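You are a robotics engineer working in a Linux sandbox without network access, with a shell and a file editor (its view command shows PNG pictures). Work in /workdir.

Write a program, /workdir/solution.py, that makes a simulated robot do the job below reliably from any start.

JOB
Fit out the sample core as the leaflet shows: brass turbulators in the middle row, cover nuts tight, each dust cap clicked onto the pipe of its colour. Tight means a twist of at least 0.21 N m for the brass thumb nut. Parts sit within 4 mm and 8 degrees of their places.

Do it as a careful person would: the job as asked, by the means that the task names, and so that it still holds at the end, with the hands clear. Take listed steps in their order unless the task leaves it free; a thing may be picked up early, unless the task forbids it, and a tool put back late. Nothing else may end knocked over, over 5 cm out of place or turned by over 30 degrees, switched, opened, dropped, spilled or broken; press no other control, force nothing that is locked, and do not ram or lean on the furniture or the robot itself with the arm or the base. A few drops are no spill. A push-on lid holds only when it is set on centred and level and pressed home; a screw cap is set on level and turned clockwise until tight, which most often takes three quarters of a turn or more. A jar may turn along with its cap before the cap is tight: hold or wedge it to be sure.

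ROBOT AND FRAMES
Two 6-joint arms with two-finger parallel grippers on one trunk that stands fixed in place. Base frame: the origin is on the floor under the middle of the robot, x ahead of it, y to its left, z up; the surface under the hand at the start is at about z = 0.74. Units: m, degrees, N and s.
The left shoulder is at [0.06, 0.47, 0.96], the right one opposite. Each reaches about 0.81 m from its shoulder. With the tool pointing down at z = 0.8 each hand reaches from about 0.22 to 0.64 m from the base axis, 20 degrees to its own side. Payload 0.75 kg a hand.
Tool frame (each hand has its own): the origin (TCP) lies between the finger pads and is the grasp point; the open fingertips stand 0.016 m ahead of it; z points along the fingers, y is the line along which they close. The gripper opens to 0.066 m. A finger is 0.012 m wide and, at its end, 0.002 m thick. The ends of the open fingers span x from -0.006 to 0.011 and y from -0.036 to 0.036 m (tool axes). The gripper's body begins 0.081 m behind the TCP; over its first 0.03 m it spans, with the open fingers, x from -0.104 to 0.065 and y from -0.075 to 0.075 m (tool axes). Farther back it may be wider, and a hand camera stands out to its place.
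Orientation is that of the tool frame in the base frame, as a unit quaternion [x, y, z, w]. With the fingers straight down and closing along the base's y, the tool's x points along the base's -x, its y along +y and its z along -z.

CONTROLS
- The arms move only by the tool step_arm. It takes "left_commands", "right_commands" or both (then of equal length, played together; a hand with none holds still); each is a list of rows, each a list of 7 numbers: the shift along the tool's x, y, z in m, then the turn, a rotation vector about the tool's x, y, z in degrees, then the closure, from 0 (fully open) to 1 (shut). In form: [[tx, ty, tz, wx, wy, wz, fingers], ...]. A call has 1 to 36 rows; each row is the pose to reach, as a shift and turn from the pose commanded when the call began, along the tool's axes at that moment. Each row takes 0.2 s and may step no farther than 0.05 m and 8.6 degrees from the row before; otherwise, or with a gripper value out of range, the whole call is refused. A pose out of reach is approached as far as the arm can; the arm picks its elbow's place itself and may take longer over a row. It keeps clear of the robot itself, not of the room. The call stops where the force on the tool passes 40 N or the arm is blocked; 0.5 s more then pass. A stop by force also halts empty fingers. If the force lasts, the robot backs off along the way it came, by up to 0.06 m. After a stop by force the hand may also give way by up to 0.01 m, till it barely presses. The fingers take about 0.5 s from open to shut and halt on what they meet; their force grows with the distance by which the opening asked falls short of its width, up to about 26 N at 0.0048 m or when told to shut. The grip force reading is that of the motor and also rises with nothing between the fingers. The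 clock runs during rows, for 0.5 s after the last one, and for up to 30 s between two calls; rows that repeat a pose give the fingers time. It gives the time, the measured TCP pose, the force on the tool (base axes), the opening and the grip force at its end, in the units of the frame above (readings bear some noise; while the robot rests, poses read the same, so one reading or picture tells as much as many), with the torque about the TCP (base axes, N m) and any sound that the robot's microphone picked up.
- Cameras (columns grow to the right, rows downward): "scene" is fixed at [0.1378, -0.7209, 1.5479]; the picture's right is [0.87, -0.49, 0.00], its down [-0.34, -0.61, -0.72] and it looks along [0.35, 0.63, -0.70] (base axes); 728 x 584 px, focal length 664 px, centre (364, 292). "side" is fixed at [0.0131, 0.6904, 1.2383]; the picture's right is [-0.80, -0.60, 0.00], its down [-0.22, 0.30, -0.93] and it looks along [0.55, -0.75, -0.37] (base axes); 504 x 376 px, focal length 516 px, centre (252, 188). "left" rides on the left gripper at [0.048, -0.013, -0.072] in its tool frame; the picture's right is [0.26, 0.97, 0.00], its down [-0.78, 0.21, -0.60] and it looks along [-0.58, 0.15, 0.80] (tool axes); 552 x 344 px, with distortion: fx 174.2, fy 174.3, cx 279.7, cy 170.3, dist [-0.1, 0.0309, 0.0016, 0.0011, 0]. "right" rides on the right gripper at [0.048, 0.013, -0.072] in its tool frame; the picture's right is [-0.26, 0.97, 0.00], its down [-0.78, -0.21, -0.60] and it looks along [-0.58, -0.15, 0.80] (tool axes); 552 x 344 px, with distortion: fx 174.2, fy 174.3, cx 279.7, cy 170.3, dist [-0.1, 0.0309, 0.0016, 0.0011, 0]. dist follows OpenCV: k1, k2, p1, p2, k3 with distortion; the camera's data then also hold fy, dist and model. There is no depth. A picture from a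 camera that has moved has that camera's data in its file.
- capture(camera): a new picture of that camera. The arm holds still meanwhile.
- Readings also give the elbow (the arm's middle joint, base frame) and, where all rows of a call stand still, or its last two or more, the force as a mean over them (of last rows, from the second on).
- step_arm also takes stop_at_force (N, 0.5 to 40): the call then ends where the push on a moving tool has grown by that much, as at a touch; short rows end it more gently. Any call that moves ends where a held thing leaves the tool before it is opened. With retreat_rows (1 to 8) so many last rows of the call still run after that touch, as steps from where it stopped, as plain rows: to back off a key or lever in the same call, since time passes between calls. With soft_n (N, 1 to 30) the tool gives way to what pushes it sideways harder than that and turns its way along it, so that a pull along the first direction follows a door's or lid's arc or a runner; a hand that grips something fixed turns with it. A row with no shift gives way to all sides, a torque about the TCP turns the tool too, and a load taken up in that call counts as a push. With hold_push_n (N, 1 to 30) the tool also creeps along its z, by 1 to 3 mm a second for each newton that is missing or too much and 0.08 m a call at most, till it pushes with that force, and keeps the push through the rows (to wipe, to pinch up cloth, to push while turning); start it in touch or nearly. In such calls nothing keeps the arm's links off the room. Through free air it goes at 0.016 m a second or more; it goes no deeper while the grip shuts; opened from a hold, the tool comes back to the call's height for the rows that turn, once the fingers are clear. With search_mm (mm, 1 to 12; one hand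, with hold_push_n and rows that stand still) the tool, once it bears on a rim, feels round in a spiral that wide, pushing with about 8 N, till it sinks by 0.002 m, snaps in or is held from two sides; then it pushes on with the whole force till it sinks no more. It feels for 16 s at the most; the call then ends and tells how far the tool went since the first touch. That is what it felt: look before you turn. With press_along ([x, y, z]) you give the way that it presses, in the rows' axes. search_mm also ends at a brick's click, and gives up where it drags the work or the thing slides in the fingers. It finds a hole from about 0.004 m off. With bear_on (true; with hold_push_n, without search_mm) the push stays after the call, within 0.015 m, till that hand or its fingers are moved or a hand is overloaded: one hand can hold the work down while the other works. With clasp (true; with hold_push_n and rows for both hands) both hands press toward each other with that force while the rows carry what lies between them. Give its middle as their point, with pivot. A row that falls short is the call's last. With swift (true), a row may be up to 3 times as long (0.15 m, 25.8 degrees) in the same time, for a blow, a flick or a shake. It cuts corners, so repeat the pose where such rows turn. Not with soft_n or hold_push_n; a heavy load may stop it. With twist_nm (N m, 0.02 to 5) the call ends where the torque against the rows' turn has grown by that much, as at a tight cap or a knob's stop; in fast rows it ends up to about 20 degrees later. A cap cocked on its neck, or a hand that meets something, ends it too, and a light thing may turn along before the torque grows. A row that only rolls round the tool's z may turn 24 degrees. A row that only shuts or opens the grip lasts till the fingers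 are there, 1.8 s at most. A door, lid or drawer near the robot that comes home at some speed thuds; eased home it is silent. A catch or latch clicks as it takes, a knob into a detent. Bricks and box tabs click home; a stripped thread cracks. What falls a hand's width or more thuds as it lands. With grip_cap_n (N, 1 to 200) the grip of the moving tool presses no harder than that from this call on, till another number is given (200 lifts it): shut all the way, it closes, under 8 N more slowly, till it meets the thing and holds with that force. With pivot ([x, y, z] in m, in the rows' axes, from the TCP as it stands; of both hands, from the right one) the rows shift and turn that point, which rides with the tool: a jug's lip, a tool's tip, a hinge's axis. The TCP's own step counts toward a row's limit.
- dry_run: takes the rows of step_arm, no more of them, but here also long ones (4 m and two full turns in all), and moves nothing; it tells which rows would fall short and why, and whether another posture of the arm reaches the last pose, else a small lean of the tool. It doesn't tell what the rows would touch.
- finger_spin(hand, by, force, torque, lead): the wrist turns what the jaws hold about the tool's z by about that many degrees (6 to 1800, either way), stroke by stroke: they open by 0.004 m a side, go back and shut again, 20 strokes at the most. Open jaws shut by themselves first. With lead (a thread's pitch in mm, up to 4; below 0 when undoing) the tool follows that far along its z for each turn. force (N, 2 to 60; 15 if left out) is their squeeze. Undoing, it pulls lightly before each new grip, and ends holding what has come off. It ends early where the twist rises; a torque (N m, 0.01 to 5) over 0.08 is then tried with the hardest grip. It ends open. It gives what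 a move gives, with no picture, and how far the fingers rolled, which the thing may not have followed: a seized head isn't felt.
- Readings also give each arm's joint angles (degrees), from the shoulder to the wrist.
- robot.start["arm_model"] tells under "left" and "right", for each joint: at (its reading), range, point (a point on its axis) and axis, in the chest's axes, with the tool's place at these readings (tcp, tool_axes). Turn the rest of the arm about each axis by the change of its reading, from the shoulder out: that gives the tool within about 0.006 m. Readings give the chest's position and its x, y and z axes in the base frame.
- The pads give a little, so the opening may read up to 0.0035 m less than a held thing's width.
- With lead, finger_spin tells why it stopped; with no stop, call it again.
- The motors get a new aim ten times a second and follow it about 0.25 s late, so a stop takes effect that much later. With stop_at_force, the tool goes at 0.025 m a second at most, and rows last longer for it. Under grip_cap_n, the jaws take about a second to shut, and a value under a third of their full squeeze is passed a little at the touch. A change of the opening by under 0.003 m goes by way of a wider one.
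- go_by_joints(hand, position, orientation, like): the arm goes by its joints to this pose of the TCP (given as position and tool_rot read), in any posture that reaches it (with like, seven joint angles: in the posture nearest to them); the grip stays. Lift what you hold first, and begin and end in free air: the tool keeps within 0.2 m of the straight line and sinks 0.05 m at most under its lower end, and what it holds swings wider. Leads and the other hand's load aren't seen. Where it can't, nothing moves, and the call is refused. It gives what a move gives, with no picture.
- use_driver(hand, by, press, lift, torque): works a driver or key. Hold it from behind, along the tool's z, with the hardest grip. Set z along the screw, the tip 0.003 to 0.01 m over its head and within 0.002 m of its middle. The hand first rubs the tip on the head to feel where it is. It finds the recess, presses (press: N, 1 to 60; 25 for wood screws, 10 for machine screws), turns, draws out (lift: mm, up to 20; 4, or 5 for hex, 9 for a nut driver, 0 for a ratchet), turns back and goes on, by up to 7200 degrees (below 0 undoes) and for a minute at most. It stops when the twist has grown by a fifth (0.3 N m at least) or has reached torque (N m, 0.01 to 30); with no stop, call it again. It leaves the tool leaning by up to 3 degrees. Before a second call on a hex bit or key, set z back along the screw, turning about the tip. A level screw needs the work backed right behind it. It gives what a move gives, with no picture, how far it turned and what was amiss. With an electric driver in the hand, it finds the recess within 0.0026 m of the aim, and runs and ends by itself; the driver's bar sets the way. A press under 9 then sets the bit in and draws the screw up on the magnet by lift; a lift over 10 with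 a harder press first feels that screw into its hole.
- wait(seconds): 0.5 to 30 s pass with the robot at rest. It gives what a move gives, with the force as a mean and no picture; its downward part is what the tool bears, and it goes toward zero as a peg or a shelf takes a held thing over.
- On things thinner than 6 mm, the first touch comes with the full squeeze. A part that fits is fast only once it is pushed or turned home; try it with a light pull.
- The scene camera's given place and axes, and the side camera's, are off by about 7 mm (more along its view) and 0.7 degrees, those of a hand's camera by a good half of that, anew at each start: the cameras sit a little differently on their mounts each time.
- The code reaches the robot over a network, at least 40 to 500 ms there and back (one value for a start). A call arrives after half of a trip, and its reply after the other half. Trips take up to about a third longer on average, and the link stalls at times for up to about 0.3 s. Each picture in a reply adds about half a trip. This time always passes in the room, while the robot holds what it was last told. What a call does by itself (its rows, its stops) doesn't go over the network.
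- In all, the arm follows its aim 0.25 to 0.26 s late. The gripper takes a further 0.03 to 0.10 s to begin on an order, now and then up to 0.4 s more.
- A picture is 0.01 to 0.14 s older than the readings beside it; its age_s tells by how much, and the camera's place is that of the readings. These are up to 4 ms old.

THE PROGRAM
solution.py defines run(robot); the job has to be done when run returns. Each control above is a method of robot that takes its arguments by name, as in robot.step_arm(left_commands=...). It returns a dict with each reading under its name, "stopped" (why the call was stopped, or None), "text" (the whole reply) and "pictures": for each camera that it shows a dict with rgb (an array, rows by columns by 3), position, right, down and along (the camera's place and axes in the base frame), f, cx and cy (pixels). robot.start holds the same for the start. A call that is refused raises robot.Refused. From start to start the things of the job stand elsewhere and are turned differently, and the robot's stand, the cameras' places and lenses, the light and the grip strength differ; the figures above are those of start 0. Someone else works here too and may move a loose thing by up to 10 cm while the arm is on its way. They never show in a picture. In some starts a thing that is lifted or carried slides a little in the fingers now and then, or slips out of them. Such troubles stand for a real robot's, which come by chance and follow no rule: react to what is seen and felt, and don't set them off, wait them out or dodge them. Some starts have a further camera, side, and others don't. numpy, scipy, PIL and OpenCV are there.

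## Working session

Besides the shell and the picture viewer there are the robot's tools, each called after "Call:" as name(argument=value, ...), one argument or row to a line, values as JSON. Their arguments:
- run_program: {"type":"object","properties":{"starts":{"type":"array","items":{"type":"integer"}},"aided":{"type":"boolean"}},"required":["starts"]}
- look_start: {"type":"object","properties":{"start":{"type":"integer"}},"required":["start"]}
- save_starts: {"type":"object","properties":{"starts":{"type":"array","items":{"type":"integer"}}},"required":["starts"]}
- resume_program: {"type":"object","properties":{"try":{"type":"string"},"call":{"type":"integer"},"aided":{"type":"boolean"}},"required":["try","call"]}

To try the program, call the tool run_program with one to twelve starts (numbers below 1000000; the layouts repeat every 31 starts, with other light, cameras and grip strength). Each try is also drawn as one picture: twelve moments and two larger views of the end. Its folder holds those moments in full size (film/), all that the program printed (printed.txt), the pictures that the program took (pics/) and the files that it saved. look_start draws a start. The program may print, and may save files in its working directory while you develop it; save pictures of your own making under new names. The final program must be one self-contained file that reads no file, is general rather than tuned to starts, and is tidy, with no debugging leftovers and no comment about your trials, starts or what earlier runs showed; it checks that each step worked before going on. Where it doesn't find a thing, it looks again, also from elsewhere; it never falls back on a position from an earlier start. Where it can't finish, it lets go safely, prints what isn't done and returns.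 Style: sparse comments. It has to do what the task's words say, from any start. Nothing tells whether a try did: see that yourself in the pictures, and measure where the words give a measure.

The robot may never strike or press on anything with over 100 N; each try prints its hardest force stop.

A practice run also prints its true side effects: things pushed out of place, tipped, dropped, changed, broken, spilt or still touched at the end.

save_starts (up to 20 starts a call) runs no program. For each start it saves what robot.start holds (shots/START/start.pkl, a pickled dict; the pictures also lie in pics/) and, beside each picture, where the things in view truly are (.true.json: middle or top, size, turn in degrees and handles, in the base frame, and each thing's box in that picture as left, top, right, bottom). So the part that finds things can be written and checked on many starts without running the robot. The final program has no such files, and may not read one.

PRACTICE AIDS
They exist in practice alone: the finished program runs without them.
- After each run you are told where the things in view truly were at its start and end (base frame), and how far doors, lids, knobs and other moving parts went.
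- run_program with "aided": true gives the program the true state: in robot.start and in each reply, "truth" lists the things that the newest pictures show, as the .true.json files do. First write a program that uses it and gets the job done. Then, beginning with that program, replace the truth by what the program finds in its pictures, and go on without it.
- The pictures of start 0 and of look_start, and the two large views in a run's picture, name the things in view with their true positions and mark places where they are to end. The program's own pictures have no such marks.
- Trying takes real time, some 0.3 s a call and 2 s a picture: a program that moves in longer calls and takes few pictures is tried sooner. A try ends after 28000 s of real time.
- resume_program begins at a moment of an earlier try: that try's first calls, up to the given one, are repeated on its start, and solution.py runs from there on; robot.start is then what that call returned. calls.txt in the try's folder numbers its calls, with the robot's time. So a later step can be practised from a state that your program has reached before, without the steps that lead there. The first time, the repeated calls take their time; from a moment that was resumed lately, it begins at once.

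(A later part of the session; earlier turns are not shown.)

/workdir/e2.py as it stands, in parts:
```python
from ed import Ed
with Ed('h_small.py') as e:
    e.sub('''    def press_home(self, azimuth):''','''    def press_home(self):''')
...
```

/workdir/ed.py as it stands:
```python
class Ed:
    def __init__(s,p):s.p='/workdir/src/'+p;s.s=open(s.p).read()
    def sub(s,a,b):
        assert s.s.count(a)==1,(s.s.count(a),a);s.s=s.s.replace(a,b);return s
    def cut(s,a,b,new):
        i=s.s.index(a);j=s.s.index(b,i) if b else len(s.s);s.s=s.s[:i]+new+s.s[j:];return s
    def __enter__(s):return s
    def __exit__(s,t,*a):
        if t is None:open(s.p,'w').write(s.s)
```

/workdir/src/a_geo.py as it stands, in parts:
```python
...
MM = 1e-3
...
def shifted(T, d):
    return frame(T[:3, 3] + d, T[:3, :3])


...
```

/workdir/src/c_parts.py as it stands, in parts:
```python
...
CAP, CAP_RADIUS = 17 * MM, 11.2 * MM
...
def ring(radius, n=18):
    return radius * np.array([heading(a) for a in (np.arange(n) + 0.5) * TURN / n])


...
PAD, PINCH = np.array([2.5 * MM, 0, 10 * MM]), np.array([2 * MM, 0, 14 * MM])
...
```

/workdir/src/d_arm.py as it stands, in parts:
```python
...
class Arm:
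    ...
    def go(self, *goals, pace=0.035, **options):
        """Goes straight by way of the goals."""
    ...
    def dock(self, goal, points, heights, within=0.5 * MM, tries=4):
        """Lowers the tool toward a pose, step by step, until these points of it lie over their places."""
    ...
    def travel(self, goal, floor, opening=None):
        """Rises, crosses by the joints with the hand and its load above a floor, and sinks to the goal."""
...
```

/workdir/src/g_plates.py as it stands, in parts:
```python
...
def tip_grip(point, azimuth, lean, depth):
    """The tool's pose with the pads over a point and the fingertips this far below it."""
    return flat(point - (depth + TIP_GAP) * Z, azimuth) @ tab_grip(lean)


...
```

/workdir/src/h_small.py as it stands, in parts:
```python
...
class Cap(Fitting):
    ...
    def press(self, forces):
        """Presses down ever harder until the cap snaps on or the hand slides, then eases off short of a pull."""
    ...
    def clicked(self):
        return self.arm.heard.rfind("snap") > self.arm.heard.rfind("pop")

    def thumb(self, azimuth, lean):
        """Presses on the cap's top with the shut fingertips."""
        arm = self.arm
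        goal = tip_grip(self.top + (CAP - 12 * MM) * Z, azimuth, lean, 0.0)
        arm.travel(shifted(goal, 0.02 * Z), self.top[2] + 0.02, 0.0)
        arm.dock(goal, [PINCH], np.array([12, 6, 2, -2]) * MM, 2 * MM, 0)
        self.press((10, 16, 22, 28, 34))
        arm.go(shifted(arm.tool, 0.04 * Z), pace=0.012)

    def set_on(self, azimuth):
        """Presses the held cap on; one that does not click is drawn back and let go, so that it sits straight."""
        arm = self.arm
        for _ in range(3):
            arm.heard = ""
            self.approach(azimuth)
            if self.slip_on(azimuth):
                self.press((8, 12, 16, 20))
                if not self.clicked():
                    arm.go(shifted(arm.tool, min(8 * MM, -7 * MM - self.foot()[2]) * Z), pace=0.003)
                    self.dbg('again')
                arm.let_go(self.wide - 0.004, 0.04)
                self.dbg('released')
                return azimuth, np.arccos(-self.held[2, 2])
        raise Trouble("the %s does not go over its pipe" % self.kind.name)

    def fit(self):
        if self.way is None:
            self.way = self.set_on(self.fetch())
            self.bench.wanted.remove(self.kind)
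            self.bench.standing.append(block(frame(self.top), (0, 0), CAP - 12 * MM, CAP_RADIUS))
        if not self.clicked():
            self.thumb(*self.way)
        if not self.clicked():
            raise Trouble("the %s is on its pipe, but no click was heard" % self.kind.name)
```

Call:
run_program(
  starts=[62,76,83,66,81,86,70,73],
  aided=true,
)

```text
start 62: the program ran to its end; ended at 224 s after 136 calls; force stops 0; side effects: none; picture: runs/045_start62/film.png
truly, at the start (base frame, m): steel turbulator middle [0.429, 0.25, 0.786], turned -86.0 degrees; steel turbulator middle [0.447, 0.172, 0.786], turned -77.0 degrees; steel turbulator middle [0.473, 0.261, 0.786], turned -68.0 degrees; steel turbulator middle [0.483, 0.222, 0.786], turned -86.0 degrees; steel turbulator middle [0.527, 0.232, 0.786], turned -77.0 degrees; steel turbulator middle [0.537, 0.194, 0.786], turned -68.0 degrees; steel turbulator middle [0.563, 0.282, 0.786], turned -86.0 degrees; steel turbulator middle [0.572, 0.243, 0.786], turned -77.0 degrees; brass turbulator middle [0.438, 0.211, 0.786], turned -68.0 degrees; brass turbulator middle [0.492, 0.183, 0.786], turned -86.0 degrees; brass turbulator middle [0.518, 0.271, 0.786], turned -77.0 degrees; header gasket middle [0.502, -0.328, 0.757], turned -75.0 degrees; header cover middle [0.675, -0.349, 0.765], turned -96.0 degrees; brass thumb nut middle [0.377, -0.04, 0.747], turned -120.0 degrees; brass thumb nut middle [0.282, -0.318, 0.747], turned -72.0 degrees; red dust cap middle [0.322, -0.043, 0.748], turned -20.0 degrees
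truly, at the end (base frame, m): steel turbulator middle [0.429, 0.25, 0.786], turned -86.0 degrees; steel turbulator middle [0.447, 0.172, 0.786], turned -77.0 degrees; steel turbulator middle [0.473, 0.261, 0.786], turned -68.0 degrees; steel turbulator middle [0.483, 0.222, 0.786], turned -86.0 degrees; steel turbulator middle [0.527, 0.232, 0.786], turned -77.0 degrees; steel turbulator middle [0.537, 0.194, 0.786], turned -68.0 degrees; steel turbulator middle [0.563, 0.282, 0.786], turned -86.0 degrees; steel turbulator middle [0.572, 0.243, 0.786], turned -77.0 degrees; brass turbulator middle [0.438, 0.211, 0.786], turned -68.0 degrees; brass turbulator middle [0.492, 0.183, 0.786], turned -86.0 degrees; brass turbulator middle [0.518, 0.271, 0.786], turned -77.0 degrees; header gasket middle [0.502, -0.328, 0.757], turned -75.0 degrees; header cover middle [0.675, -0.349, 0.765], turned -96.0 degrees; brass thumb nut middle [0.377, -0.04, 0.747], turned -120.0 degrees; brass thumb nut middle [0.282, -0.318, 0.747], turned -72.0 degrees; red dust cap middle [0.535, 0.065, 0.811], turned 3.0 degrees
end

start 76: the program ran to its end; ended at 257 s after 157 calls; force stops 0; side effects: none; picture: runs/045_start76/film.png
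truly, at the start (base frame, m): steel turbulator middle [0.425, 0.209, 0.786], turned -93.0 degrees; steel turbulator middle [0.433, 0.129, 0.786], turned -84.0 degrees; steel turbulator middle [0.471, 0.213, 0.786], turned -75.0 degrees; steel turbulator middle [0.475, 0.173, 0.786], turned -93.0 degrees; steel turbulator middle [0.521, 0.178, 0.786], turned -84.0 degrees; steel turbulator middle [0.525, 0.138, 0.786], turned -75.0 degrees; steel turbulator middle [0.563, 0.222, 0.786], turned -93.0 degrees; steel turbulator middle [0.567, 0.182, 0.786], turned -84.0 degrees; brass turbulator middle [0.429, 0.169, 0.786], turned -75.0 degrees; brass turbulator middle [0.479, 0.133, 0.786], turned -93.0 degrees; brass turbulator middle [0.517, 0.217, 0.786], turned -84.0 degrees; header gasket middle [0.37, -0.353, 0.757], turned -80.0 degrees; header cover middle [0.658, -0.335, 0.765], turned -88.0 degrees; brass thumb nut middle [0.535, -0.221, 0.747], turned -91.0 degrees; brass thumb nut middle [0.341, -0.064, 0.747], turned 52.0 degrees; red dust cap middle [0.422, -0.187, 0.748], turned -159.0 degrees
truly, at the end (base frame, m): steel turbulator middle [0.425, 0.209, 0.786], turned -93.0 degrees; steel turbulator middle [0.471, 0.213, 0.786], turned -75.0 degrees; steel turbulator middle [0.475, 0.173, 0.786], turned -93.0 degrees; steel turbulator middle [0.521, 0.178, 0.786], turned -84.0 degrees; steel turbulator middle [0.525, 0.138, 0.786], turned -75.0 degrees; steel turbulator middle [0.563, 0.222, 0.786], turned -93.0 degrees; steel turbulator middle [0.567, 0.182, 0.786], turned -84.0 degrees; brass turbulator middle [0.429, 0.169, 0.786], turned -75.0 degrees; brass turbulator middle [0.479, 0.133, 0.786], turned -93.0 degrees; brass turbulator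 middle [0.517, 0.217, 0.786], turned -84.0 degrees; header gasket middle [0.37, -0.353, 0.757], turned -80.0 degrees; header cover middle [0.658, -0.335, 0.765], turned -88.0 degrees; brass thumb nut middle [0.535, -0.221, 0.747], turned -91.0 degrees; brass thumb nut middle [0.341, -0.064, 0.747], turned 52.0 degrees; red dust cap middle [0.535, 0.065, 0.811], turned -165.0 degrees; blue dust cap middle [0.535, -0.205, 0.811], turned -79.0 degrees
Trying again: the red cap is not as it was seen
end

start 83: the program ran to its end; ended at 217 s after 160 calls; force stops 0; side effects: none; picture: runs/045_start83/film.png
truly, at the start (base frame, m): steel turbulator middle [0.404, 0.217, 0.786], turned -66.0 degrees; steel turbulator middle [0.448, 0.15, 0.786], turned -57.0 degrees; steel turbulator middle [0.443, 0.242, 0.786], turned -48.0 degrees; steel turbulator middle [0.464, 0.208, 0.786], turned -66.0 degrees; steel turbulator middle [0.503, 0.234, 0.786], turned -57.0 degrees; steel turbulator middle [0.525, 0.2, 0.786], turned -48.0 degrees; steel turbulator middle [0.519, 0.292, 0.786], turned -66.0 degrees; steel turbulator middle [0.541, 0.259, 0.786], turned -57.0 degrees; brass turbulator middle [0.426, 0.183, 0.786], turned -48.0 degrees; brass turbulator middle [0.486, 0.175, 0.786], turned -66.0 degrees; brass turbulator middle [0.481, 0.267, 0.786], turned -57.0 degrees; header gasket middle [0.528, -0.34, 0.757], turned -79.0 degrees; header cover middle [0.723, -0.29, 0.765], turned -67.0 degrees; brass thumb nut middle [0.485, -0.054, 0.747], turned -79.0 degrees; brass thumb nut middle [0.48, -0.108, 0.747], turned 1.0 degrees; red dust cap middle [0.481, 0.003, 0.748], turned -116.0 degrees
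truly, at the end (base frame, m): steel turbulator middle [0.404, 0.217, 0.786], turned -66.0 degrees; steel turbulator middle [0.448, 0.15, 0.786], turned -57.0 degrees; steel turbulator middle [0.443, 0.242, 0.786], turned -48.0 degrees; steel turbulator middle [0.464, 0.208, 0.786], turned -66.0 degrees; steel turbulator middle [0.503, 0.234, 0.786], turned -57.0 degrees; steel turbulator middle [0.525, 0.2, 0.786], turned -48.0 degrees; steel turbulator middle [0.519, 0.292, 0.786], turned -66.0 degrees; steel turbulator middle [0.541, 0.259, 0.786], turned -57.0 degrees; brass turbulator middle [0.426, 0.183, 0.786], turned -48.0 degrees; brass turbulator middle [0.486, 0.175, 0.786], turned -66.0 degrees; brass turbulator middle [0.481, 0.267, 0.786], turned -57.0 degrees; header gasket middle [0.528, -0.34, 0.757], turned -79.0 degrees; header cover middle [0.723, -0.29, 0.765], turned -67.0 degrees; brass thumb nut middle [0.485, -0.054, 0.747], turned -79.0 degrees; brass thumb nut middle [0.48, -0.108, 0.747], turned 1.0 degrees; red dust cap middle [0.585, 0.115, 0.811], turned -106.0 degrees
Trying again: the red cap is on its pipe, but no click was heard
end

start 66: the program ran to its end; ended at 244 s after 133 calls; force stops 0; side effects: none; picture: runs/045_start66/film.png
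truly, at the start (base frame, m): steel turbulator middle [0.46, 0.24, 0.786], turned -81.0 degrees; steel turbulator middle [0.485, 0.163, 0.786], turned -72.0 degrees; steel turbulator middle [0.504, 0.254, 0.786], turned -63.0 degrees; steel turbulator middle [0.516, 0.215, 0.786], turned -81.0 degrees; steel turbulator middle [0.56, 0.229, 0.786], turned -72.0 degrees; steel turbulator middle [0.572, 0.191, 0.786], turned -63.0 degrees; steel turbulator middle [0.592, 0.282, 0.786], turned -81.0 degrees; steel turbulator middle [0.604, 0.243, 0.786], turned -72.0 degrees; brass turbulator middle [0.472, 0.202, 0.786], turned -63.0 degrees; brass turbulator middle [0.528, 0.177, 0.786], turned -81.0 degrees; brass turbulator middle [0.548, 0.268, 0.786], turned -72.0 degrees; header gasket middle [0.58, -0.245, 0.757], turned -90.0 degrees; header cover middle [0.73, -0.251, 0.765], turned 88.0 degrees; brass thumb nut middle [0.517, 0.02, 0.747], turned -64.0 degrees; brass thumb nut middle [0.346, -0.127, 0.747], turned -67.0 degrees; red dust cap middle [0.516, -0.051, 0.748], turned -87.0 degrees
truly, at the end (base frame, m): steel turbulator middle [0.46, 0.24, 0.786], turned -81.0 degrees; steel turbulator middle [0.485, 0.163, 0.786], turned -72.0 degrees; steel turbulator middle [0.504, 0.254, 0.786], turned -63.0 degrees; steel turbulator middle [0.516, 0.215, 0.786], turned -81.0 degrees; steel turbulator middle [0.56, 0.229, 0.786], turned -72.0 degrees; steel turbulator middle [0.572, 0.191, 0.786], turned -63.0 degrees; steel turbulator middle [0.592, 0.282, 0.786], turned -81.0 degrees; steel turbulator middle [0.604, 0.243, 0.786], turned -72.0 degrees; brass turbulator middle [0.472, 0.202, 0.786], turned -63.0 degrees; brass turbulator middle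 [0.528, 0.177, 0.786], turned -81.0 degrees; brass turbulator middle [0.548, 0.268, 0.786], turned -72.0 degrees; header gasket middle [0.58, -0.245, 0.757], turned -90.0 degrees; header cover middle [0.73, -0.251, 0.765], turned 88.0 degrees; brass thumb nut middle [0.517, 0.02, 0.747], turned -64.0 degrees; brass thumb nut middle [0.346, -0.127, 0.747], turned -67.0 degrees; red dust cap middle [0.635, 0.165, 0.811], turned -100.0 degrees
end

start 81: the program ran to its end; ended at 299 s after 149 calls; force stops 0; side effects: none; picture: runs/045_start81/film.png
truly, at the start (base frame, m): steel turbulator middle [0.385, 0.226, 0.786], turned -75.0 degrees; steel turbulator middle [0.417, 0.152, 0.786], turned -66.0 degrees; steel turbulator middle [0.427, 0.244, 0.786], turned -57.0 degrees; steel turbulator middle [0.443, 0.207, 0.786], turned -75.0 degrees; steel turbulator middle [0.485, 0.226, 0.786], turned -66.0 degrees; steel turbulator middle [0.501, 0.189, 0.786], turned -57.0 degrees; steel turbulator middle [0.512, 0.281, 0.786], turned -75.0 degrees; steel turbulator middle [0.528, 0.244, 0.786], turned -66.0 degrees; brass turbulator middle [0.401, 0.189, 0.786], turned -57.0 degrees; brass turbulator middle [0.459, 0.171, 0.786], turned -75.0 degrees; brass turbulator middle [0.469, 0.262, 0.786], turned -66.0 degrees; header gasket middle [0.39, -0.348, 0.757], turned -58.0 degrees; header cover middle [0.669, -0.359, 0.765], turned -102.0 degrees; brass thumb nut middle [0.442, -0.091, 0.747], turned -84.0 degrees; brass thumb nut middle [0.346, -0.064, 0.747], turned -77.0 degrees; red dust cap middle [0.466, 0.073, 0.748], turned -67.0 degrees
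truly, at the end (base frame, m): steel turbulator middle [0.385, 0.226, 0.786], turned -75.0 degrees; steel turbulator middle [0.417, 0.152, 0.786], turned -66.0 degrees; steel turbulator middle [0.427, 0.244, 0.786], turned -57.0 degrees; steel turbulator middle [0.443, 0.207, 0.786], turned -75.0 degrees; steel turbulator middle [0.485, 0.226, 0.786], turned -66.0 degrees; steel turbulator middle [0.501, 0.189, 0.786], turned -57.0 degrees; steel turbulator middle [0.512, 0.281, 0.786], turned -75.0 degrees; steel turbulator middle [0.528, 0.244, 0.786], turned -66.0 degrees; brass turbulator middle [0.401, 0.189, 0.786], turned -57.0 degrees; brass turbulator middle [0.459, 0.171, 0.786], turned -75.0 degrees; brass turbulator middle [0.469, 0.262, 0.786], turned -66.0 degrees; header gasket middle [0.39, -0.348, 0.757], turned -58.0 degrees; header cover middle [0.669, -0.359, 0.765], turned -102.0 degrees; brass thumb nut middle [0.442, -0.091, 0.747], turned -84.0 degrees; brass thumb nut middle [0.346, -0.064, 0.747], turned -77.0 degrees; red dust cap middle [0.535, 0.065, 0.811], turned -42.0 degrees
Trying again: the red cap is not as it was seen
end

start 86: the program ran to its end; ended at 274 s after 176 calls; force stops 0; side effects: none; picture: runs/045_start86/film.png
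truly, at the start (base frame, m): steel turbulator middle [0.464, 0.226, 0.786], turned -130.0 degrees; steel turbulator middle [0.423, 0.157, 0.786], turned -121.0 degrees; steel turbulator middle [0.504, 0.202, 0.786], turned -112.0 degrees; steel turbulator middle [0.483, 0.168, 0.786], turned -130.0 degrees; steel turbulator middle [0.523, 0.144, 0.786], turned -121.0 degrees; steel turbulator middle [0.502, 0.11, 0.786], turned -112.0 degrees; steel turbulator middle [0.583, 0.154, 0.786], turned -130.0 degrees; steel turbulator middle [0.562, 0.12, 0.786], turned -121.0 degrees; brass turbulator middle [0.444, 0.191, 0.786], turned -112.0 degrees; brass turbulator middle [0.462, 0.133, 0.786], turned -130.0 degrees; brass turbulator middle [0.543, 0.178, 0.786], turned -121.0 degrees; header gasket middle [0.535, -0.446, 0.757], turned -55.0 degrees; header cover middle [0.73, -0.38, 0.765], turned -84.0 degrees; brass thumb nut middle [0.535, -0.277, 0.747], turned -108.0 degrees; brass thumb nut middle [0.433, -0.215, 0.747], turned -66.0 degrees; red dust cap middle [0.336, -0.211, 0.748], turned -152.0 degrees
truly, at the end (base frame, m): steel turbulator middle [0.464, 0.226, 0.786], turned -130.0 degrees; steel turbulator middle [0.423, 0.157, 0.786], turned -121.0 degrees; steel turbulator middle [0.504, 0.202, 0.786], turned -112.0 degrees; steel turbulator middle [0.483, 0.168, 0.786], turned -130.0 degrees; steel turbulator middle [0.523, 0.144, 0.786], turned -121.0 degrees; steel turbulator middle [0.502, 0.11, 0.786], turned -112.0 degrees; steel turbulator middle [0.583, 0.154, 0.786], turned -130.0 degrees; steel turbulator middle [0.562, 0.12, 0.786], turned -121.0 degrees; brass turbulator middle [0.444, 0.191, 0.786], turned -112.0 degrees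; brass turbulator middle [0.462, 0.133, 0.786], turned -130.0 degrees; brass turbulator middle [0.543, 0.178, 0.786], turned -121.0 degrees; header gasket middle [0.535, -0.446, 0.757], turned -55.0 degrees; header cover middle [0.73, -0.38, 0.765], turned -84.0 degrees; brass thumb nut middle [0.535, -0.277, 0.747], turned -108.0 degrees; brass thumb nut middle [0.433, -0.215, 0.747], turned -66.0 degrees; red dust cap middle [0.535, 0.015, 0.811], turned -101.0 degrees
Trying again: the blue cap is on its pipe, but no click was heard
end

start 70: the program ran to its end; ended at 211 s after 154 calls; force stops 0; side effects: none; picture: runs/045_start70/film.png
truly, at the start (base frame, m): steel turbulator middle [0.476, 0.223, 0.786], turned -104.0 degrees; steel turbulator middle [0.468, 0.143, 0.786], turned -95.0 degrees; steel turbulator middle [0.522, 0.219, 0.786], turned -86.0 degrees; steel turbulator middle [0.518, 0.179, 0.786], turned -104.0 degrees; steel turbulator middle [0.564, 0.174, 0.786], turned -95.0 degrees; steel turbulator middle [0.56, 0.135, 0.786], turned -86.0 degrees; steel turbulator middle [0.613, 0.21, 0.786], turned -104.0 degrees; steel turbulator middle [0.609, 0.17, 0.786], turned -95.0 degrees; brass turbulator middle [0.472, 0.183, 0.786], turned -86.0 degrees; brass turbulator middle [0.514, 0.139, 0.786], turned -104.0 degrees; brass turbulator middle [0.567, 0.214, 0.786], turned -95.0 degrees; header gasket middle [0.496, -0.367, 0.757], turned -91.0 degrees; header cover middle [0.75, -0.349, 0.765], turned -98.0 degrees; brass thumb nut middle [0.416, -0.112, 0.747], turned -35.0 degrees; brass thumb nut middle [0.563, -0.231, 0.747], turned -108.0 degrees; red dust cap middle [0.468, -0.079, 0.748], turned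 -103.0 degrees
truly, at the end (base frame, m): steel turbulator middle [0.476, 0.223, 0.786], turned -104.0 degrees; steel turbulator middle [0.468, 0.143, 0.786], turned -95.0 degrees; steel turbulator middle [0.522, 0.219, 0.786], turned -86.0 degrees; steel turbulator middle [0.518, 0.179, 0.786], turned -104.0 degrees; steel turbulator middle [0.564, 0.174, 0.786], turned -95.0 degrees; steel turbulator middle [0.56, 0.135, 0.786], turned -86.0 degrees; steel turbulator middle [0.613, 0.21, 0.786], turned -104.0 degrees; steel turbulator middle [0.609, 0.17, 0.786], turned -95.0 degrees; brass turbulator middle [0.472, 0.183, 0.786], turned -86.0 degrees; brass turbulator middle [0.514, 0.139, 0.786], turned -104.0 degrees; brass turbulator middle [0.567, 0.214, 0.786], turned -95.0 degrees; header gasket middle [0.496, -0.367, 0.757], turned -91.0 degrees; header cover middle [0.75, -0.349, 0.765], turned -98.0 degrees; brass thumb nut middle [0.416, -0.112, 0.747], turned -35.0 degrees; brass thumb nut middle [0.563, -0.231, 0.747], turned -108.0 degrees; red dust cap middle [0.585, 0.065, 0.811], turned -87.0 degrees
Trying again: the blue cap is on its pipe, but no click was heard
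end

start 73: the program ran to its end; ended at 219 s after 145 calls; force stops 0; side effects: none; picture: runs/045_start73/film.png
truly, at the start (base frame, m): steel turbulator middle [0.423, 0.361, 0.786], turned -88.0 degrees; steel turbulator middle [0.438, 0.283, 0.786], turned -79.0 degrees; steel turbulator middle [0.469, 0.37, 0.786], turned -70.0 degrees; steel turbulator middle [0.476, 0.33, 0.786], turned -88.0 degrees; steel turbulator middle [0.521, 0.339, 0.786], turned -79.0 degrees; steel turbulator middle [0.528, 0.3, 0.786], turned -70.0 degrees; steel turbulator middle [0.559, 0.387, 0.786], turned -88.0 degrees; steel turbulator middle [0.566, 0.347, 0.786], turned -79.0 degrees; brass turbulator middle [0.431, 0.322, 0.786], turned -70.0 degrees; brass turbulator middle [0.483, 0.291, 0.786], turned -88.0 degrees; brass turbulator middle [0.514, 0.378, 0.786], turned -79.0 degrees; header gasket middle [0.462, -0.247, 0.757], turned -64.0 degrees; header cover middle [0.651, -0.244, 0.765], turned -93.0 degrees; brass thumb nut middle [0.411, 0.022, 0.747], turned -128.0 degrees; brass thumb nut middle [0.413, -0.085, 0.747], turned -78.0 degrees; red dust cap middle [0.393, 0.091, 0.748], turned -63.0 degrees
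truly, at the end (base frame, m): steel turbulator middle [0.423, 0.361, 0.786], turned -88.0 degrees; steel turbulator middle [0.438, 0.283, 0.786], turned -79.0 degrees; steel turbulator middle [0.469, 0.37, 0.786], turned -70.0 degrees; steel turbulator middle [0.476, 0.33, 0.786], turned -88.0 degrees; steel turbulator middle [0.521, 0.339, 0.786], turned -79.0 degrees; steel turbulator middle [0.528, 0.3, 0.786], turned -70.0 degrees; steel turbulator middle [0.559, 0.387, 0.786], turned -88.0 degrees; steel turbulator middle [0.566, 0.347, 0.786], turned -79.0 degrees; brass turbulator middle [0.431, 0.322, 0.786], turned -70.0 degrees; brass turbulator middle [0.483, 0.291, 0.786], turned -88.0 degrees; brass turbulator middle [0.514, 0.378, 0.786], turned -79.0 degrees; header gasket middle [0.462, -0.247, 0.757], turned -64.0 degrees; header cover middle [0.651, -0.244, 0.765], turned -93.0 degrees; brass thumb nut middle [0.411, 0.022, 0.747], turned -128.0 degrees; brass thumb nut middle [0.413, -0.085, 0.747], turned -78.0 degrees; red dust cap middle [0.535, 0.165, 0.811], turned -66.0 degrees
end
```

```bash
cd /workdir && for r in 83 86 70; do echo == $r; grep -E "THUMBED|NOTE (press|eased|again|on|rel)|>>|DONE Cap|TROUBLE" runs/045_start$r/log.txt | sed -E 's/M \[[^]]*\] lag \[[^]]*\]//; s/ +/ /g' | cut -c1-150; done
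```

```text
== 83
[48] THUMBED red cap
[81] NOTE on [ -0.95 0.8 -10.12] op 21.8 Fo [-4. 2. 4.] [([584, 116, 814], -111.0, 8)]
[83] NOTE again [-0.75 0.54 -9.84] op 21.8 Fo [ 6. -5. -4.] [([585, 115, 814], -111.0, 8)]
[86] NOTE released [ 0.34 -0.2 29.21] op 32.9 Fo [ 1. -1. -4.] [([585, 115, 812], -107.0, 0)]
[93] NOTE press 10 [ 0.11 1.19 -1.28] op 0.0 Fo [ 2. -1. 9.] [([585, 115, 811], -107.0, 6)]
[95] NOTE press 16 [-0.5 1.29 -2.45] op 0.0 Fo [ 8. -5. 16.] [([585, 115, 810], -107.0, 7)]
[97] NOTE press 22 [-0.51 1.26 -2.7 ] op 0.0 Fo [ 5. -3. 22.] [([585, 115, 810], -107.0, 7)]
[99] NOTE press 28 [-0.51 1.2 -2.97] op 0.0 Fo [ 7. -5. 24.] [([585, 116, 810], -107.0, 8)]
[101] NOTE press 34 [-0.63 1.34 -3.16] op 0.0 Fo [ 18. -13. 30.] [([585, 116, 810], -107.0, 9)]
[103] NOTE eased [-0.56 1.24 -2.08] op 0.0 Fo [ 3. -2. 7.] [([585, 115, 811], -106.0, 7)]
[104] TROUBLE Trouble('the red cap is on its pipe, but no click was heard')
[113] NOTE press 10 [-0.77 0.44 -2.05] op 0.2 Fo [ 4. -2. 10.] [([585, 115, 810], -106.0, 4)]
[114] >> step_arm None ['heard: snap']
[115] NOTE press 16 [-0.67 0.35 -2.01] op 0.2 Fo [ 8. -6. 15.] [([585, 115, 810], -106.0, 4)]
[117] NOTE eased [-0.2 0.22 -1.17] op 0.2 Fo [ 1. -2. 7.] [([585, 115, 811], -106.0, 2)]
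[148] NOTE on [-0.37 -0.23 -9.42] op 22.1 Fo [2. 0. 3.] []
[150] NOTE press 8 [ -0.38 -0.31 -11.13] op 22.1 Fo [7. 4. 4.] []
[152] NOTE press 12 [ -0.17 -0.45 -12.54] op 22.1 Fo [10. 5. 10.] []
[153] >> step_arm None ['heard: snap']
[154] NOTE press 16 [ -1.25 -1.5 -14.84] op 22.1 Fo [ 1. 0. 10.] []
[156] NOTE eased [ -1.34 -1.48 -14.71] op 22.3 Fo [1. 2. 1.] []
[159] NOTE released [-2.83 -3.01 21.58] op 32.3 Fo [ 0. -1. -3.] []
== 86
[48] THUMBED blue cap
[101] NOTE on [ -0.9 0.04 -11.16] op 22.0 Fo [ 0. -0. 2.] [([535, 15, 813], -101.0, 1)]
[103] NOTE press 8 [ -1.15 0.11 -12.06] op 22.0 Fo [ 3. -2. 8.] [([535, 15, 812], -101.0, 1)]
[104] >> step_arm None ['heard: snap']
[105] NOTE press 12 [ -1.12 0.04 -13.26] op 22.0 Fo [ 9. -8. 13.] [([535, 15, 811], -101.0, 1)]
[107] NOTE eased [ -1.09 0.24 -13.02] op 22.0 Fo [ 4. -4. 7.] [([535, 15, 811], -101.0, 0)]
[110] NOTE released [-2.51 1.79 21.75] op 32.1 Fo [ 0. -0. -4.] [([535, 15, 811], -101.0, 0)]
[140] NOTE on [ 0.5 0.51 -9.99] op 22.1 Fo [1. 0. 2.] []
[142] NOTE again [ 0.19 0.13 -9.79] op 22.1 Fo [ 1. 1. -4.] []
[145] NOTE released [-0.54 -0.38 28.83] op 32.0 Fo [-1. 0. -5.] []
[152] NOTE press 10 [ 0.1 -0.57 -3.22] op 0.0 Fo [ 1. 2. 10.] []
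[154] NOTE press 16 [-0.03 -0.83 -3.68] op 0.0 Fo [ 4. 2. 15.] []
[156] NOTE press 22 [-0.28 -0.82 -3.71] op 0.0 Fo [ 1. 0. 20.] []
[158] NOTE press 28 [-0.4 -0.95 -3.89] op 0.0 Fo [ 5. 2. 23.] []
[160] NOTE press 34 [-0.4 -1.05 -4.09] op 0.0 Fo [ 6. 2. 28.] []
[162] NOTE eased [-0.05 -0.81 -3.46] op 0.0 Fo [ 4. 1. 10.] []
[163] TROUBLE Trouble('the blue cap is on its pipe, but no click was heard')
[171] >> step_arm None ['heard: snap']
[172] NOTE press 10 [ 0.4 0.42 -3.34] op 0.3 Fo [ 4. 2. 16.] []
[174] NOTE eased [ 0.45 0.39 -3. ] op 0.3 Fo [ 5. 2. 10.] []
== 70
[48] THUMBED blue cap
[80] NOTE on [ -0.29 0.4 -11.63] op 21.6 Fo [-1. -1. 3.] [([585, 66, 812], -87.0, 1)]
[82] NOTE press 8 [ -0.13 0.6 -11.94] op 21.6 Fo [ 3. -3. 8.] [([585, 66, 812], -87.0, 1)]
[83] >> step_arm None ['heard: snap']
[84] NOTE press 12 [ -0.11 0.54 -12.73] op 21.6 Fo [10. -8. 8.] [([585, 65, 811], -87.0, 1)]
[86] NOTE eased [ 0.02 0.27 -12.78] op 21.6 Fo [ 4. -5. 5.] [([585, 65, 811], -87.0, 1)]
[89] NOTE released [-2.63 2.8 21.33] op 32.7 Fo [-1. -0. -3.] [([585, 65, 811], -87.0, 0)]
[118] NOTE on [ 0.15 -0. -10. ] op 21.8 Fo [2. 1. 3.] []
[120] NOTE again [ 0.3 -0.27 -8.9 ] op 21.8 Fo [ 0. 2. -5.] []
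[123] NOTE released [ 2.05 -1.78 30.24] op 33.0 Fo [-0. 0. -4.] []
[130] NOTE press 10 [-2.83 -1.53 -5.12] op 0.0 Fo [2. 1. 7.] []
[132] NOTE press 16 [-2.97 -1.62 -5.8 ] op 0.0 Fo [ 6. 4. 15.] []
[134] NOTE press 22 [-3.05 -1.85 -6.23] op 0.0 Fo [ 2. 1. 18.] []
[136] NOTE press 28 [-3.29 -2.01 -6.43] op 0.0 Fo [ 3. 2. 18.] []
[138] NOTE press 34 [-3.58 -2.32 -6.65] op 0.0 Fo [ 8. 5. 26.] []
[140] NOTE eased [-3.5 -2.19 -5.28] op 0.0 Fo [-1. -0. 5.] []
[141] TROUBLE Trouble('the blue cap is on its pipe, but no click was heard')
[149] >> step_arm None ['heard: snap']
[150] NOTE press 10 [-2.63 -1.46 -5.35] op 0.4 Fo [ 5. 2. 11.] []
[152] NOTE eased [-2.8 -1.98 -4.95] op 0.4 Fo [-4. -2. 6.] []
```

```bash
cd /workdir && python - <<'E'
from ed import Ed
with Ed('h_small.py') as e:
    e.cut('''    def thumb(self, azimuth, lean):''','''    def set_on(self, azimuth):
        """Presses the held cap on''','''    def thumb(self, azimuth, lean):
        """Presses on the cap's top with the shut fingertips; off its middle it cocks, so several spots are tried."""
        arm = self.arm
        for spot in [0 * Z, 0 * Z, *ring(2.5 * MM, 4)]:
            if self.clicked():
                break
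            goal = tip_grip(self.top + spot + (CAP - 12 * MM) * Z, azimuth, lean, 0.0)
            arm.travel(shifted(goal, 0.02 * Z), self.top[2] + 0.02, 0.0)
            arm.dock(goal, [PINCH], np.array([12, 6, 2, -2]) * MM, 2 * MM, 0)
            self.press((10, 16, 22))
            arm.go(shifted(arm.tool, 0.03 * Z), pace=0.012)

''')
    e.sub('''        if not self.clicked():
            self.thumb(*self.way)
''','''        self.thumb(*self.way)
''')
E
sed -n '/^class Cap/,$p' src/h_small.py; grep -n -i "snap\|pop" runs/042_start14/calls.txt | head; sed -n 728,736p runs/042_start14/calls.txt | cut -c1-200; for r in 62 76 66 81 73; do grep -E "THUMBED|NOTE (press|rel)|>>" runs/045_start$r/log.txt | sed -E 's/\[ *-?[0-9.]+ +-?[0-9.]+ +-?[0-9.]+ *\] op.*//; s/\[[0-9]+\] //; s/NOTE //; s/ +>> step_arm None//' | tr '\n' ' '; echo; done
```

```text
class Cap(Fitting):
    depth, way = 9 * MM, None

    def __init__(self, bench, kind):
        super().__init__(bench, kind, bench.pipe_for(kind))

    def way_on(self, arm, lean):
        cost, azimuth = arm.face(self.top + 4 * MM * Z, self.grip(lean), self.bench.all_blocks(), lambda _: self.wide)
        return cost + (lean / (35 * DEG)) ** 2, azimuth

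    def slip_on(self, azimuth):
        """Lowers the cap over the pipe, circling lightly while it rests on the rim."""
        for radius, force in ((0, 3), (2, 3.5), (3, 4.5), (4, 5.5), (5, 6.5)):
            self.rub(radius * MM, azimuth, force)
            self.dbg('slip')
            if self.foot()[2] < -3 * MM:
                self.arm.go(self.over(self.top - 10 * MM * Z, azimuth), pace=0.003, lag=KEPT, press=2)
                self.dbg('on')
                if self.foot()[2] < -6.5 * MM:
                    return True
        return False

    def press(self, forces):
        """Presses down ever harder until the cap snaps on or the hand slides, then eases off short of a pull."""
        arm, start = self.arm, self.arm.tool
        for force in forces:
            arm.push(force)
            self.dbg('press %d' % force)
            if self.clicked() or norm((arm.tool - start)[:3, 3]) > 9 * MM:
                break
        arm.push(5)
        self.dbg('eased')

    def clicked(self):
        return self.arm.heard.rfind("snap") > self.arm.heard.rfind("pop")

    def thumb(self, azimuth, lean):
        """Presses on the cap's top with the shut fingertips; off its middle it cocks, so several spots are tried."""
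        arm = self.arm
        for spot in [0 * Z, 0 * Z, *ring(2.5 * MM, 4)]:
            if self.clicked():
                break
            goal = tip_grip(self.top + spot + (CAP - 12 * MM) * Z, azimuth, lean, 0.0)
            arm.travel(shifted(goal, 0.02 * Z), self.top[2] + 0.02, 0.0)
            arm.dock(goal, [PINCH], np.array([12, 6, 2, -2]) * MM, 2 * MM, 0)
            self.press((10, 16, 22))
            arm.go(shifted(arm.tool, 0.03 * Z), pace=0.012)

    def set_on(self, azimuth):
        """Presses the held cap on; one that does not click is drawn back and let go, so that it sits straight."""
        arm = self.arm
        for _ in range(3):
            arm.heard = ""
            self.approach(azimuth)
            if self.slip_on(azimuth):
                self.press((8, 12, 16, 20))
                if not self.clicked():
                    arm.go(shifted(arm.tool, min(8 * MM, -7 * MM - self.foot()[2]) * Z), pace=0.003)
                    self.dbg('again')
                arm.let_go(self.wide - 0.004, 0.04)
                self.dbg('released')
                return azimuth, np.arccos(-self.held[2, 2])
        raise Trouble("the %s does not go over its pipe" % self.kind.name)

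    def fit(self):
        if self.way is None:
            self.way = self.set_on(self.fetch())
            self.bench.wanted.remove(self.kind)
            self.bench.standing.append(block(frame(self.top), (0, 0), CAP - 12 * MM, CAP_RADIUS))
        self.thumb(*self.way)
        if not self.clicked():
            raise Trouble("the %s is on its pipe, but no click was heard" % self.kind.name)
728 1568.5 s step_arm
729 1568.7 s capture
730 1570.2 s step_arm
731 1570.4 s capture
732 1571.8 s step_arm
733 1572.0 s capture
734 1574.0 s step_arm
735 1574.2 s capture
736 1575.6 s step_arm
THUMBED red cap released   ['heard: snap'] press 10  press 8   ['heard: snap'] press 12  released  
THUMBED blue cap  ['heard: snap'] press 8  released  released   ['heard: snap'] press 10  
THUMBED red cap released   ['heard: snap'] press 10   ['heard: snap'] press 8  released  
THUMBED red cap released   ['heard: snap'] press 10  press 8   ['heard: snap'] press 12  released  
THUMBED blue cap  ['heard: snap'] press 8  released  released   ['heard: snap'] press 10  
```

```bash
cd /workdir && grep -H "TROUBLE" runs/0[34][0-9]_*/log.txt | grep -E "runs/0(39|4)" | sed -E 's#runs/##; s#/log.txt##' | cut -c1-120; echo; grep -l "slipped from" runs/*/log.txt runs/*/printed.txt 2>/dev/null | tr '\n' ' '
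```

```text
039_start0:[330] TROUBLE Slipped('a part slipped from the right hand')
039_start25:[480] TROUBLE Slipped('a part slipped from the right hand')
039_start25:[508] TROUBLE Slipped('the thumb nut is not as it was seen')
039_start25:[713] TROUBLE Slipped('the blue cap is not as it was seen')
039_start25:[725] TROUBLE Slipped('the blue cap is not as it was seen')
039_start25:[737] TROUBLE Slipped('the blue cap is not as it was seen')
039_start25:[749] TROUBLE Slipped('the blue cap is not as it was seen')
039_start25:[761] TROUBLE Slipped('the blue cap is not as it was seen')
039_start25:[773] TROUBLE Slipped('the blue cap is not as it was seen')
039_start25:[785] TROUBLE Slipped('the blue cap is not as it was seen')
039_start25:[797] TROUBLE Slipped('the blue cap is not as it was seen')
039_start30:[389] TROUBLE Slipped('the cover has moved')
039_start30:[596] TROUBLE Slipped('a part slipped from the left hand')
040_start19:[343] TROUBLE Slipped('a part slipped from the right hand')
040_start19:[796] TROUBLE Trouble('the blue cap is on its pipe, but no click was heard')
040_start19:[816] TROUBLE Trouble('the blue cap is on its pipe, but no click was heard')
040_start19:[836] TROUBLE Trouble('the blue cap is on its pipe, but no click was heard')
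040_start20:[480] TROUBLE Slipped('a part slipped from the right hand')
040_start20:[487] TROUBLE Slipped('the thumb nut is not as it was seen')
040_start29:[631] TROUBLE Trouble('the blue cap is out of reach')
040_start29:[633] TROUBLE Trouble('the blue cap is out of reach')
040_start29:[635] TROUBLE Trouble('the blue cap is out of reach')
042_start1:[348] TROUBLE Trouble('the cover does not go over the studs')
042_start1:[360] TROUBLE Trouble('the cover is not in sight')
042_start1:[372] TROUBLE Trouble('the cover is not in sight')
042_start10:[693] TROUBLE Slipped('the blue cap is not as it was seen')
042_start14:[691] TROUBLE Slipped('the red cap is not as it was seen')
042_start26:[360] TROUBLE Trouble('the cover does not go over the studs')
042_start26:[372] TROUBLE Trouble('the cover is not in sight')
042_start26:[384] TROUBLE Trouble('the cover is not in sight')
042_start4:[376] TROUBLE Slipped('a part slipped from the right hand')
042_start4:[641] TROUBLE Trouble('no thumb nut is in sight')
042_start4:[669] TROUBLE Trouble('no thumb nut is in sight')
042_start4:[697] TROUBLE Trouble('no thumb nut is in sight')
044_start31:[336] TROUBLE Slipped('the cover has moved')
044_start31:[743] TROUBLE Trouble('the red cap is on its pipe, but no click was heard')
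044_start31:[757] TROUBLE Trouble('the red cap is on its pipe, but no click was heard')
044_start31:[771] TROUBLE Trouble('the red cap is on its pipe, but no click was heard')
044_start34:[634] TROUBLE Slipped('the blue cap is not as it was seen')
044_start35:[562] TROUBLE Trouble('a joint would pass its limit')
044_start35:[567] TROUBLE Trouble('a joint would pass its limit')
044_start35:[573] TROUBLE Trouble('a joint would pass its limit')
044_start36:[352] TROUBLE Slipped('the right hand missed a part')
045_start70:[141] TROUBLE Trouble('the blue cap is on its pipe, but no click was heard')
045_start76:[81] TROUBLE Slipped('the red cap is not as it was seen')
045_start81:[60] TROUBLE Slipped('the red cap is not as it was seen')
045_start83:[104] TROUBLE Trouble('the red cap is on its pipe, but no click was heard')
045_start86:[163] TROUBLE Trouble('the blue cap is on its pipe, but no click was heard')

runs/039_start0/log.txt runs/039_start25/log.txt runs/039_start30/log.txt runs/040_start19/log.txt runs/040_start20/log.txt runs/042_start4/log.txt runs/028_start25/printed.txt runs/030_start0/printed.txt runs/032_start25/printed.txt runs/034_start0/printed.txt runs/034_start25/printed.txt runs/034_start30/printed.txt runs/039_start0/printed.txt runs/039_start25/printed.txt runs/039_start30/printed.txt runs/040_start19/printed.txt runs/040_start20/printed.txt runs/042_start4/printed.txt 
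```

```bash
cd /workdir && for r in 039_start0 039_start25 039_start30 040_start19 040_start20 042_start4; do echo == $r; L=$(grep -n "slipped from" runs/$r/log.txt | head -1 | cut -d: -f1); sed -n "$((L-6)),$((L-1))p" runs/$r/log.txt | sed -E 's/q \[.*op/op/' | cut -c1-190; sed -n "$L,\$p" runs/$r/log.txt | grep -E "PICK" | head -2 | cut -c1-100; done
```

```text
== 039_start0
[325]   mv r 2 [ 673.   -344.88  788.76] op 60.4 0.1 t 579.1 
[326]   mv r 2 [ 673.58 -346.14  787.93] op 60.4 0.0 t 580.1 
[327]   mv r 5 [ 673.38 -345.94  787.63] op 43.4 26.3 t 582.0 
[328]   mv r 8 [ 686.56 -344.09  815.02] op 43.4 25.7 t 584.5 
[329]    >> step_arm stopped in row 10 (right hand): the held thing left the tool; the commanded pose is now the measured one ['stopped in row 10 (right hand): the held thing left the tool; 
[330]   mv r 0 [ 701.66 -511.31  818.94] op 0.2 20.0 t 588.6 
[372] PICK thumb nut right [375.04 -36.88 749.75] t0 yaw -0 lean 6 az 54
[506] PICK thumb nut right [ 281.76 -316.05  749.75] t0 yaw 0 lean 39 az 115
== 039_start25
[476]   mv r 2 [ 468.55 -161.28  761.41] op 41.1 0.0 t 974.6 
[477]   mv r 5 [ 468.13 -161.56  761.13] op 26.3 19.9 t 976.6 
[478]   mv r 4 [ 468.08 -161.69  797.07] op 26.3 19.8 t 978.1 
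[478] PUT [290.   -40.   749.75] t0 yaw 0 lean 18 az 0
[479]    >> step_arm stopped in row 9 (right hand): the held thing left the tool; the commanded pose is now the measured one ['stopped in row 9 (right hand): the held thing left the tool; th
[480]   mv r 0 [ 407.36 -105.08  896.23] op 0.0 15.4 t 981.6 
[486] PICK thumb nut right [ 484.85 -212.74  745.25] t2 yaw 0 lean -36 az 250
[514] PICK thumb nut left [299.12 -39.11 753.8 ] t1 yaw 79 lean -36 az 79
== 039_start30
[591]   mv l 3 [292.17 -34.33 760.57] op 42.0 0.0 t 1325.7 
[592]   mv l 2 [291.67 -34.23 759.17] op 42.0 0.6 t 1326.9 
[593]   mv l 5 [292.57 -35.03 759.17] op 26.0 23.1 t 1328.9 
[594]   mv l 4 [292.47 -35.37 795.33] op 27.2 0.0 t 1330.5 
[595]    >> step_arm stopped in row 2 (left hand): the held thing left the tool; the commanded pose is now the measured one ['stopped in row 2 (left hand): the held thing left the tool; the 
[596]   mv l 0 [292.6  -34.28 803.64] op 0.1 17.8 t 1332.7 
[603] PICK thumb nut right [273.33  -5.77 745.25] t2 yaw -0 lean -36 az 280
[627] PICK thumb nut left [292.08 -37.54 753.8 ] t1 yaw 80 lean -36 az 80
== 040_start19
[338]   mv r 2 [ 668.45 -361.68  788.23] op 59.9 0.1 t 580.9 
[339]   mv r 2 [ 668.45 -361.78  788.03] op 59.9 0.1 t 582.0 
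[340]   mv r 5 [ 668.55 -361.79  787.83] op 42.8 32.7 t 583.8 
[341]   mv r 10 [ 611.22 -371.57  787.85] op 43.0 31.7 t 586.5 
[342]    >> step_arm stopped in row 8 (right hand): the held thing left the tool; the commanded pose is now the measured one ['stopped in row 8 (right hand): the held thing left the tool; th
[343]   mv r 0 [ 617.61 -374.1   843.71] op 0.0 23.9 t 589.6 
[383] PICK thumb nut right [350.59 -60.37 749.75] t0 yaw 0 lean 6 az 55
[515] PICK thumb nut left [446.88 -88.65 749.75] t0 yaw -0 lean 48 az -35
== 040_start20
[476]   mv r 2 [ 546.94 -155.25  760.52] op 41.3 0.1 t 991.3 
[477]   mv r 5 [ 546.94 -154.76  760.42] op 26.7 32.6 t 993.2 
[478]   mv r 4 [ 545.68 -154.8   796.66] op 26.7 33.0 t 994.7 
[478] PUT [290.   -40.   749.75] t0 yaw 0 lean 18 az 0
[479]    >> step_arm stopped in row 19 (right hand): the held thing left the tool; the commanded pose is now the measured one ['heard: thud', 'stopped in row 19 (right hand): the held thing 
[480]   mv r 0 [289.69 -36.32 788.37] op 0.2 16.9 t 1000.6 
[484] PICK thumb nut left [296.52 -58.43 749.75] t0 yaw 0 lean 12 az -66
[491] PICK thumb nut left [295.36 -58.32 745.25] t2 yaw 0 lean -36 az 80
== 042_start4
[371]   mv r 3 [ 340.53 -135.39  761.41] op 41.6 0.0 t 665.1 
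[372]   mv r 2 [ 340.62 -135.09  759.51] op 41.6 0.0 t 666.2 
[373]   mv r 5 [ 341.21 -134.8   759.69] op 27.0 23.9 t 668.1 
[374]   mv r 4 [ 340.67 -133.38  797.63] op 27.0 24.6 t 669.5 
[375]    >> step_arm stopped in row 8 (right hand): the held thing left the tool; the commanded pose is now the measured one ['heard: thud', 'stopped in row 8 (right hand): the held thing le
[376]   mv r 0 [ 407.4  -109.69  891.47] op 0.1 12.0 t 672.7 
[429] PICK thumb nut right [517.24  15.72 749.75] t0 yaw 0 lean 51 az 22
```

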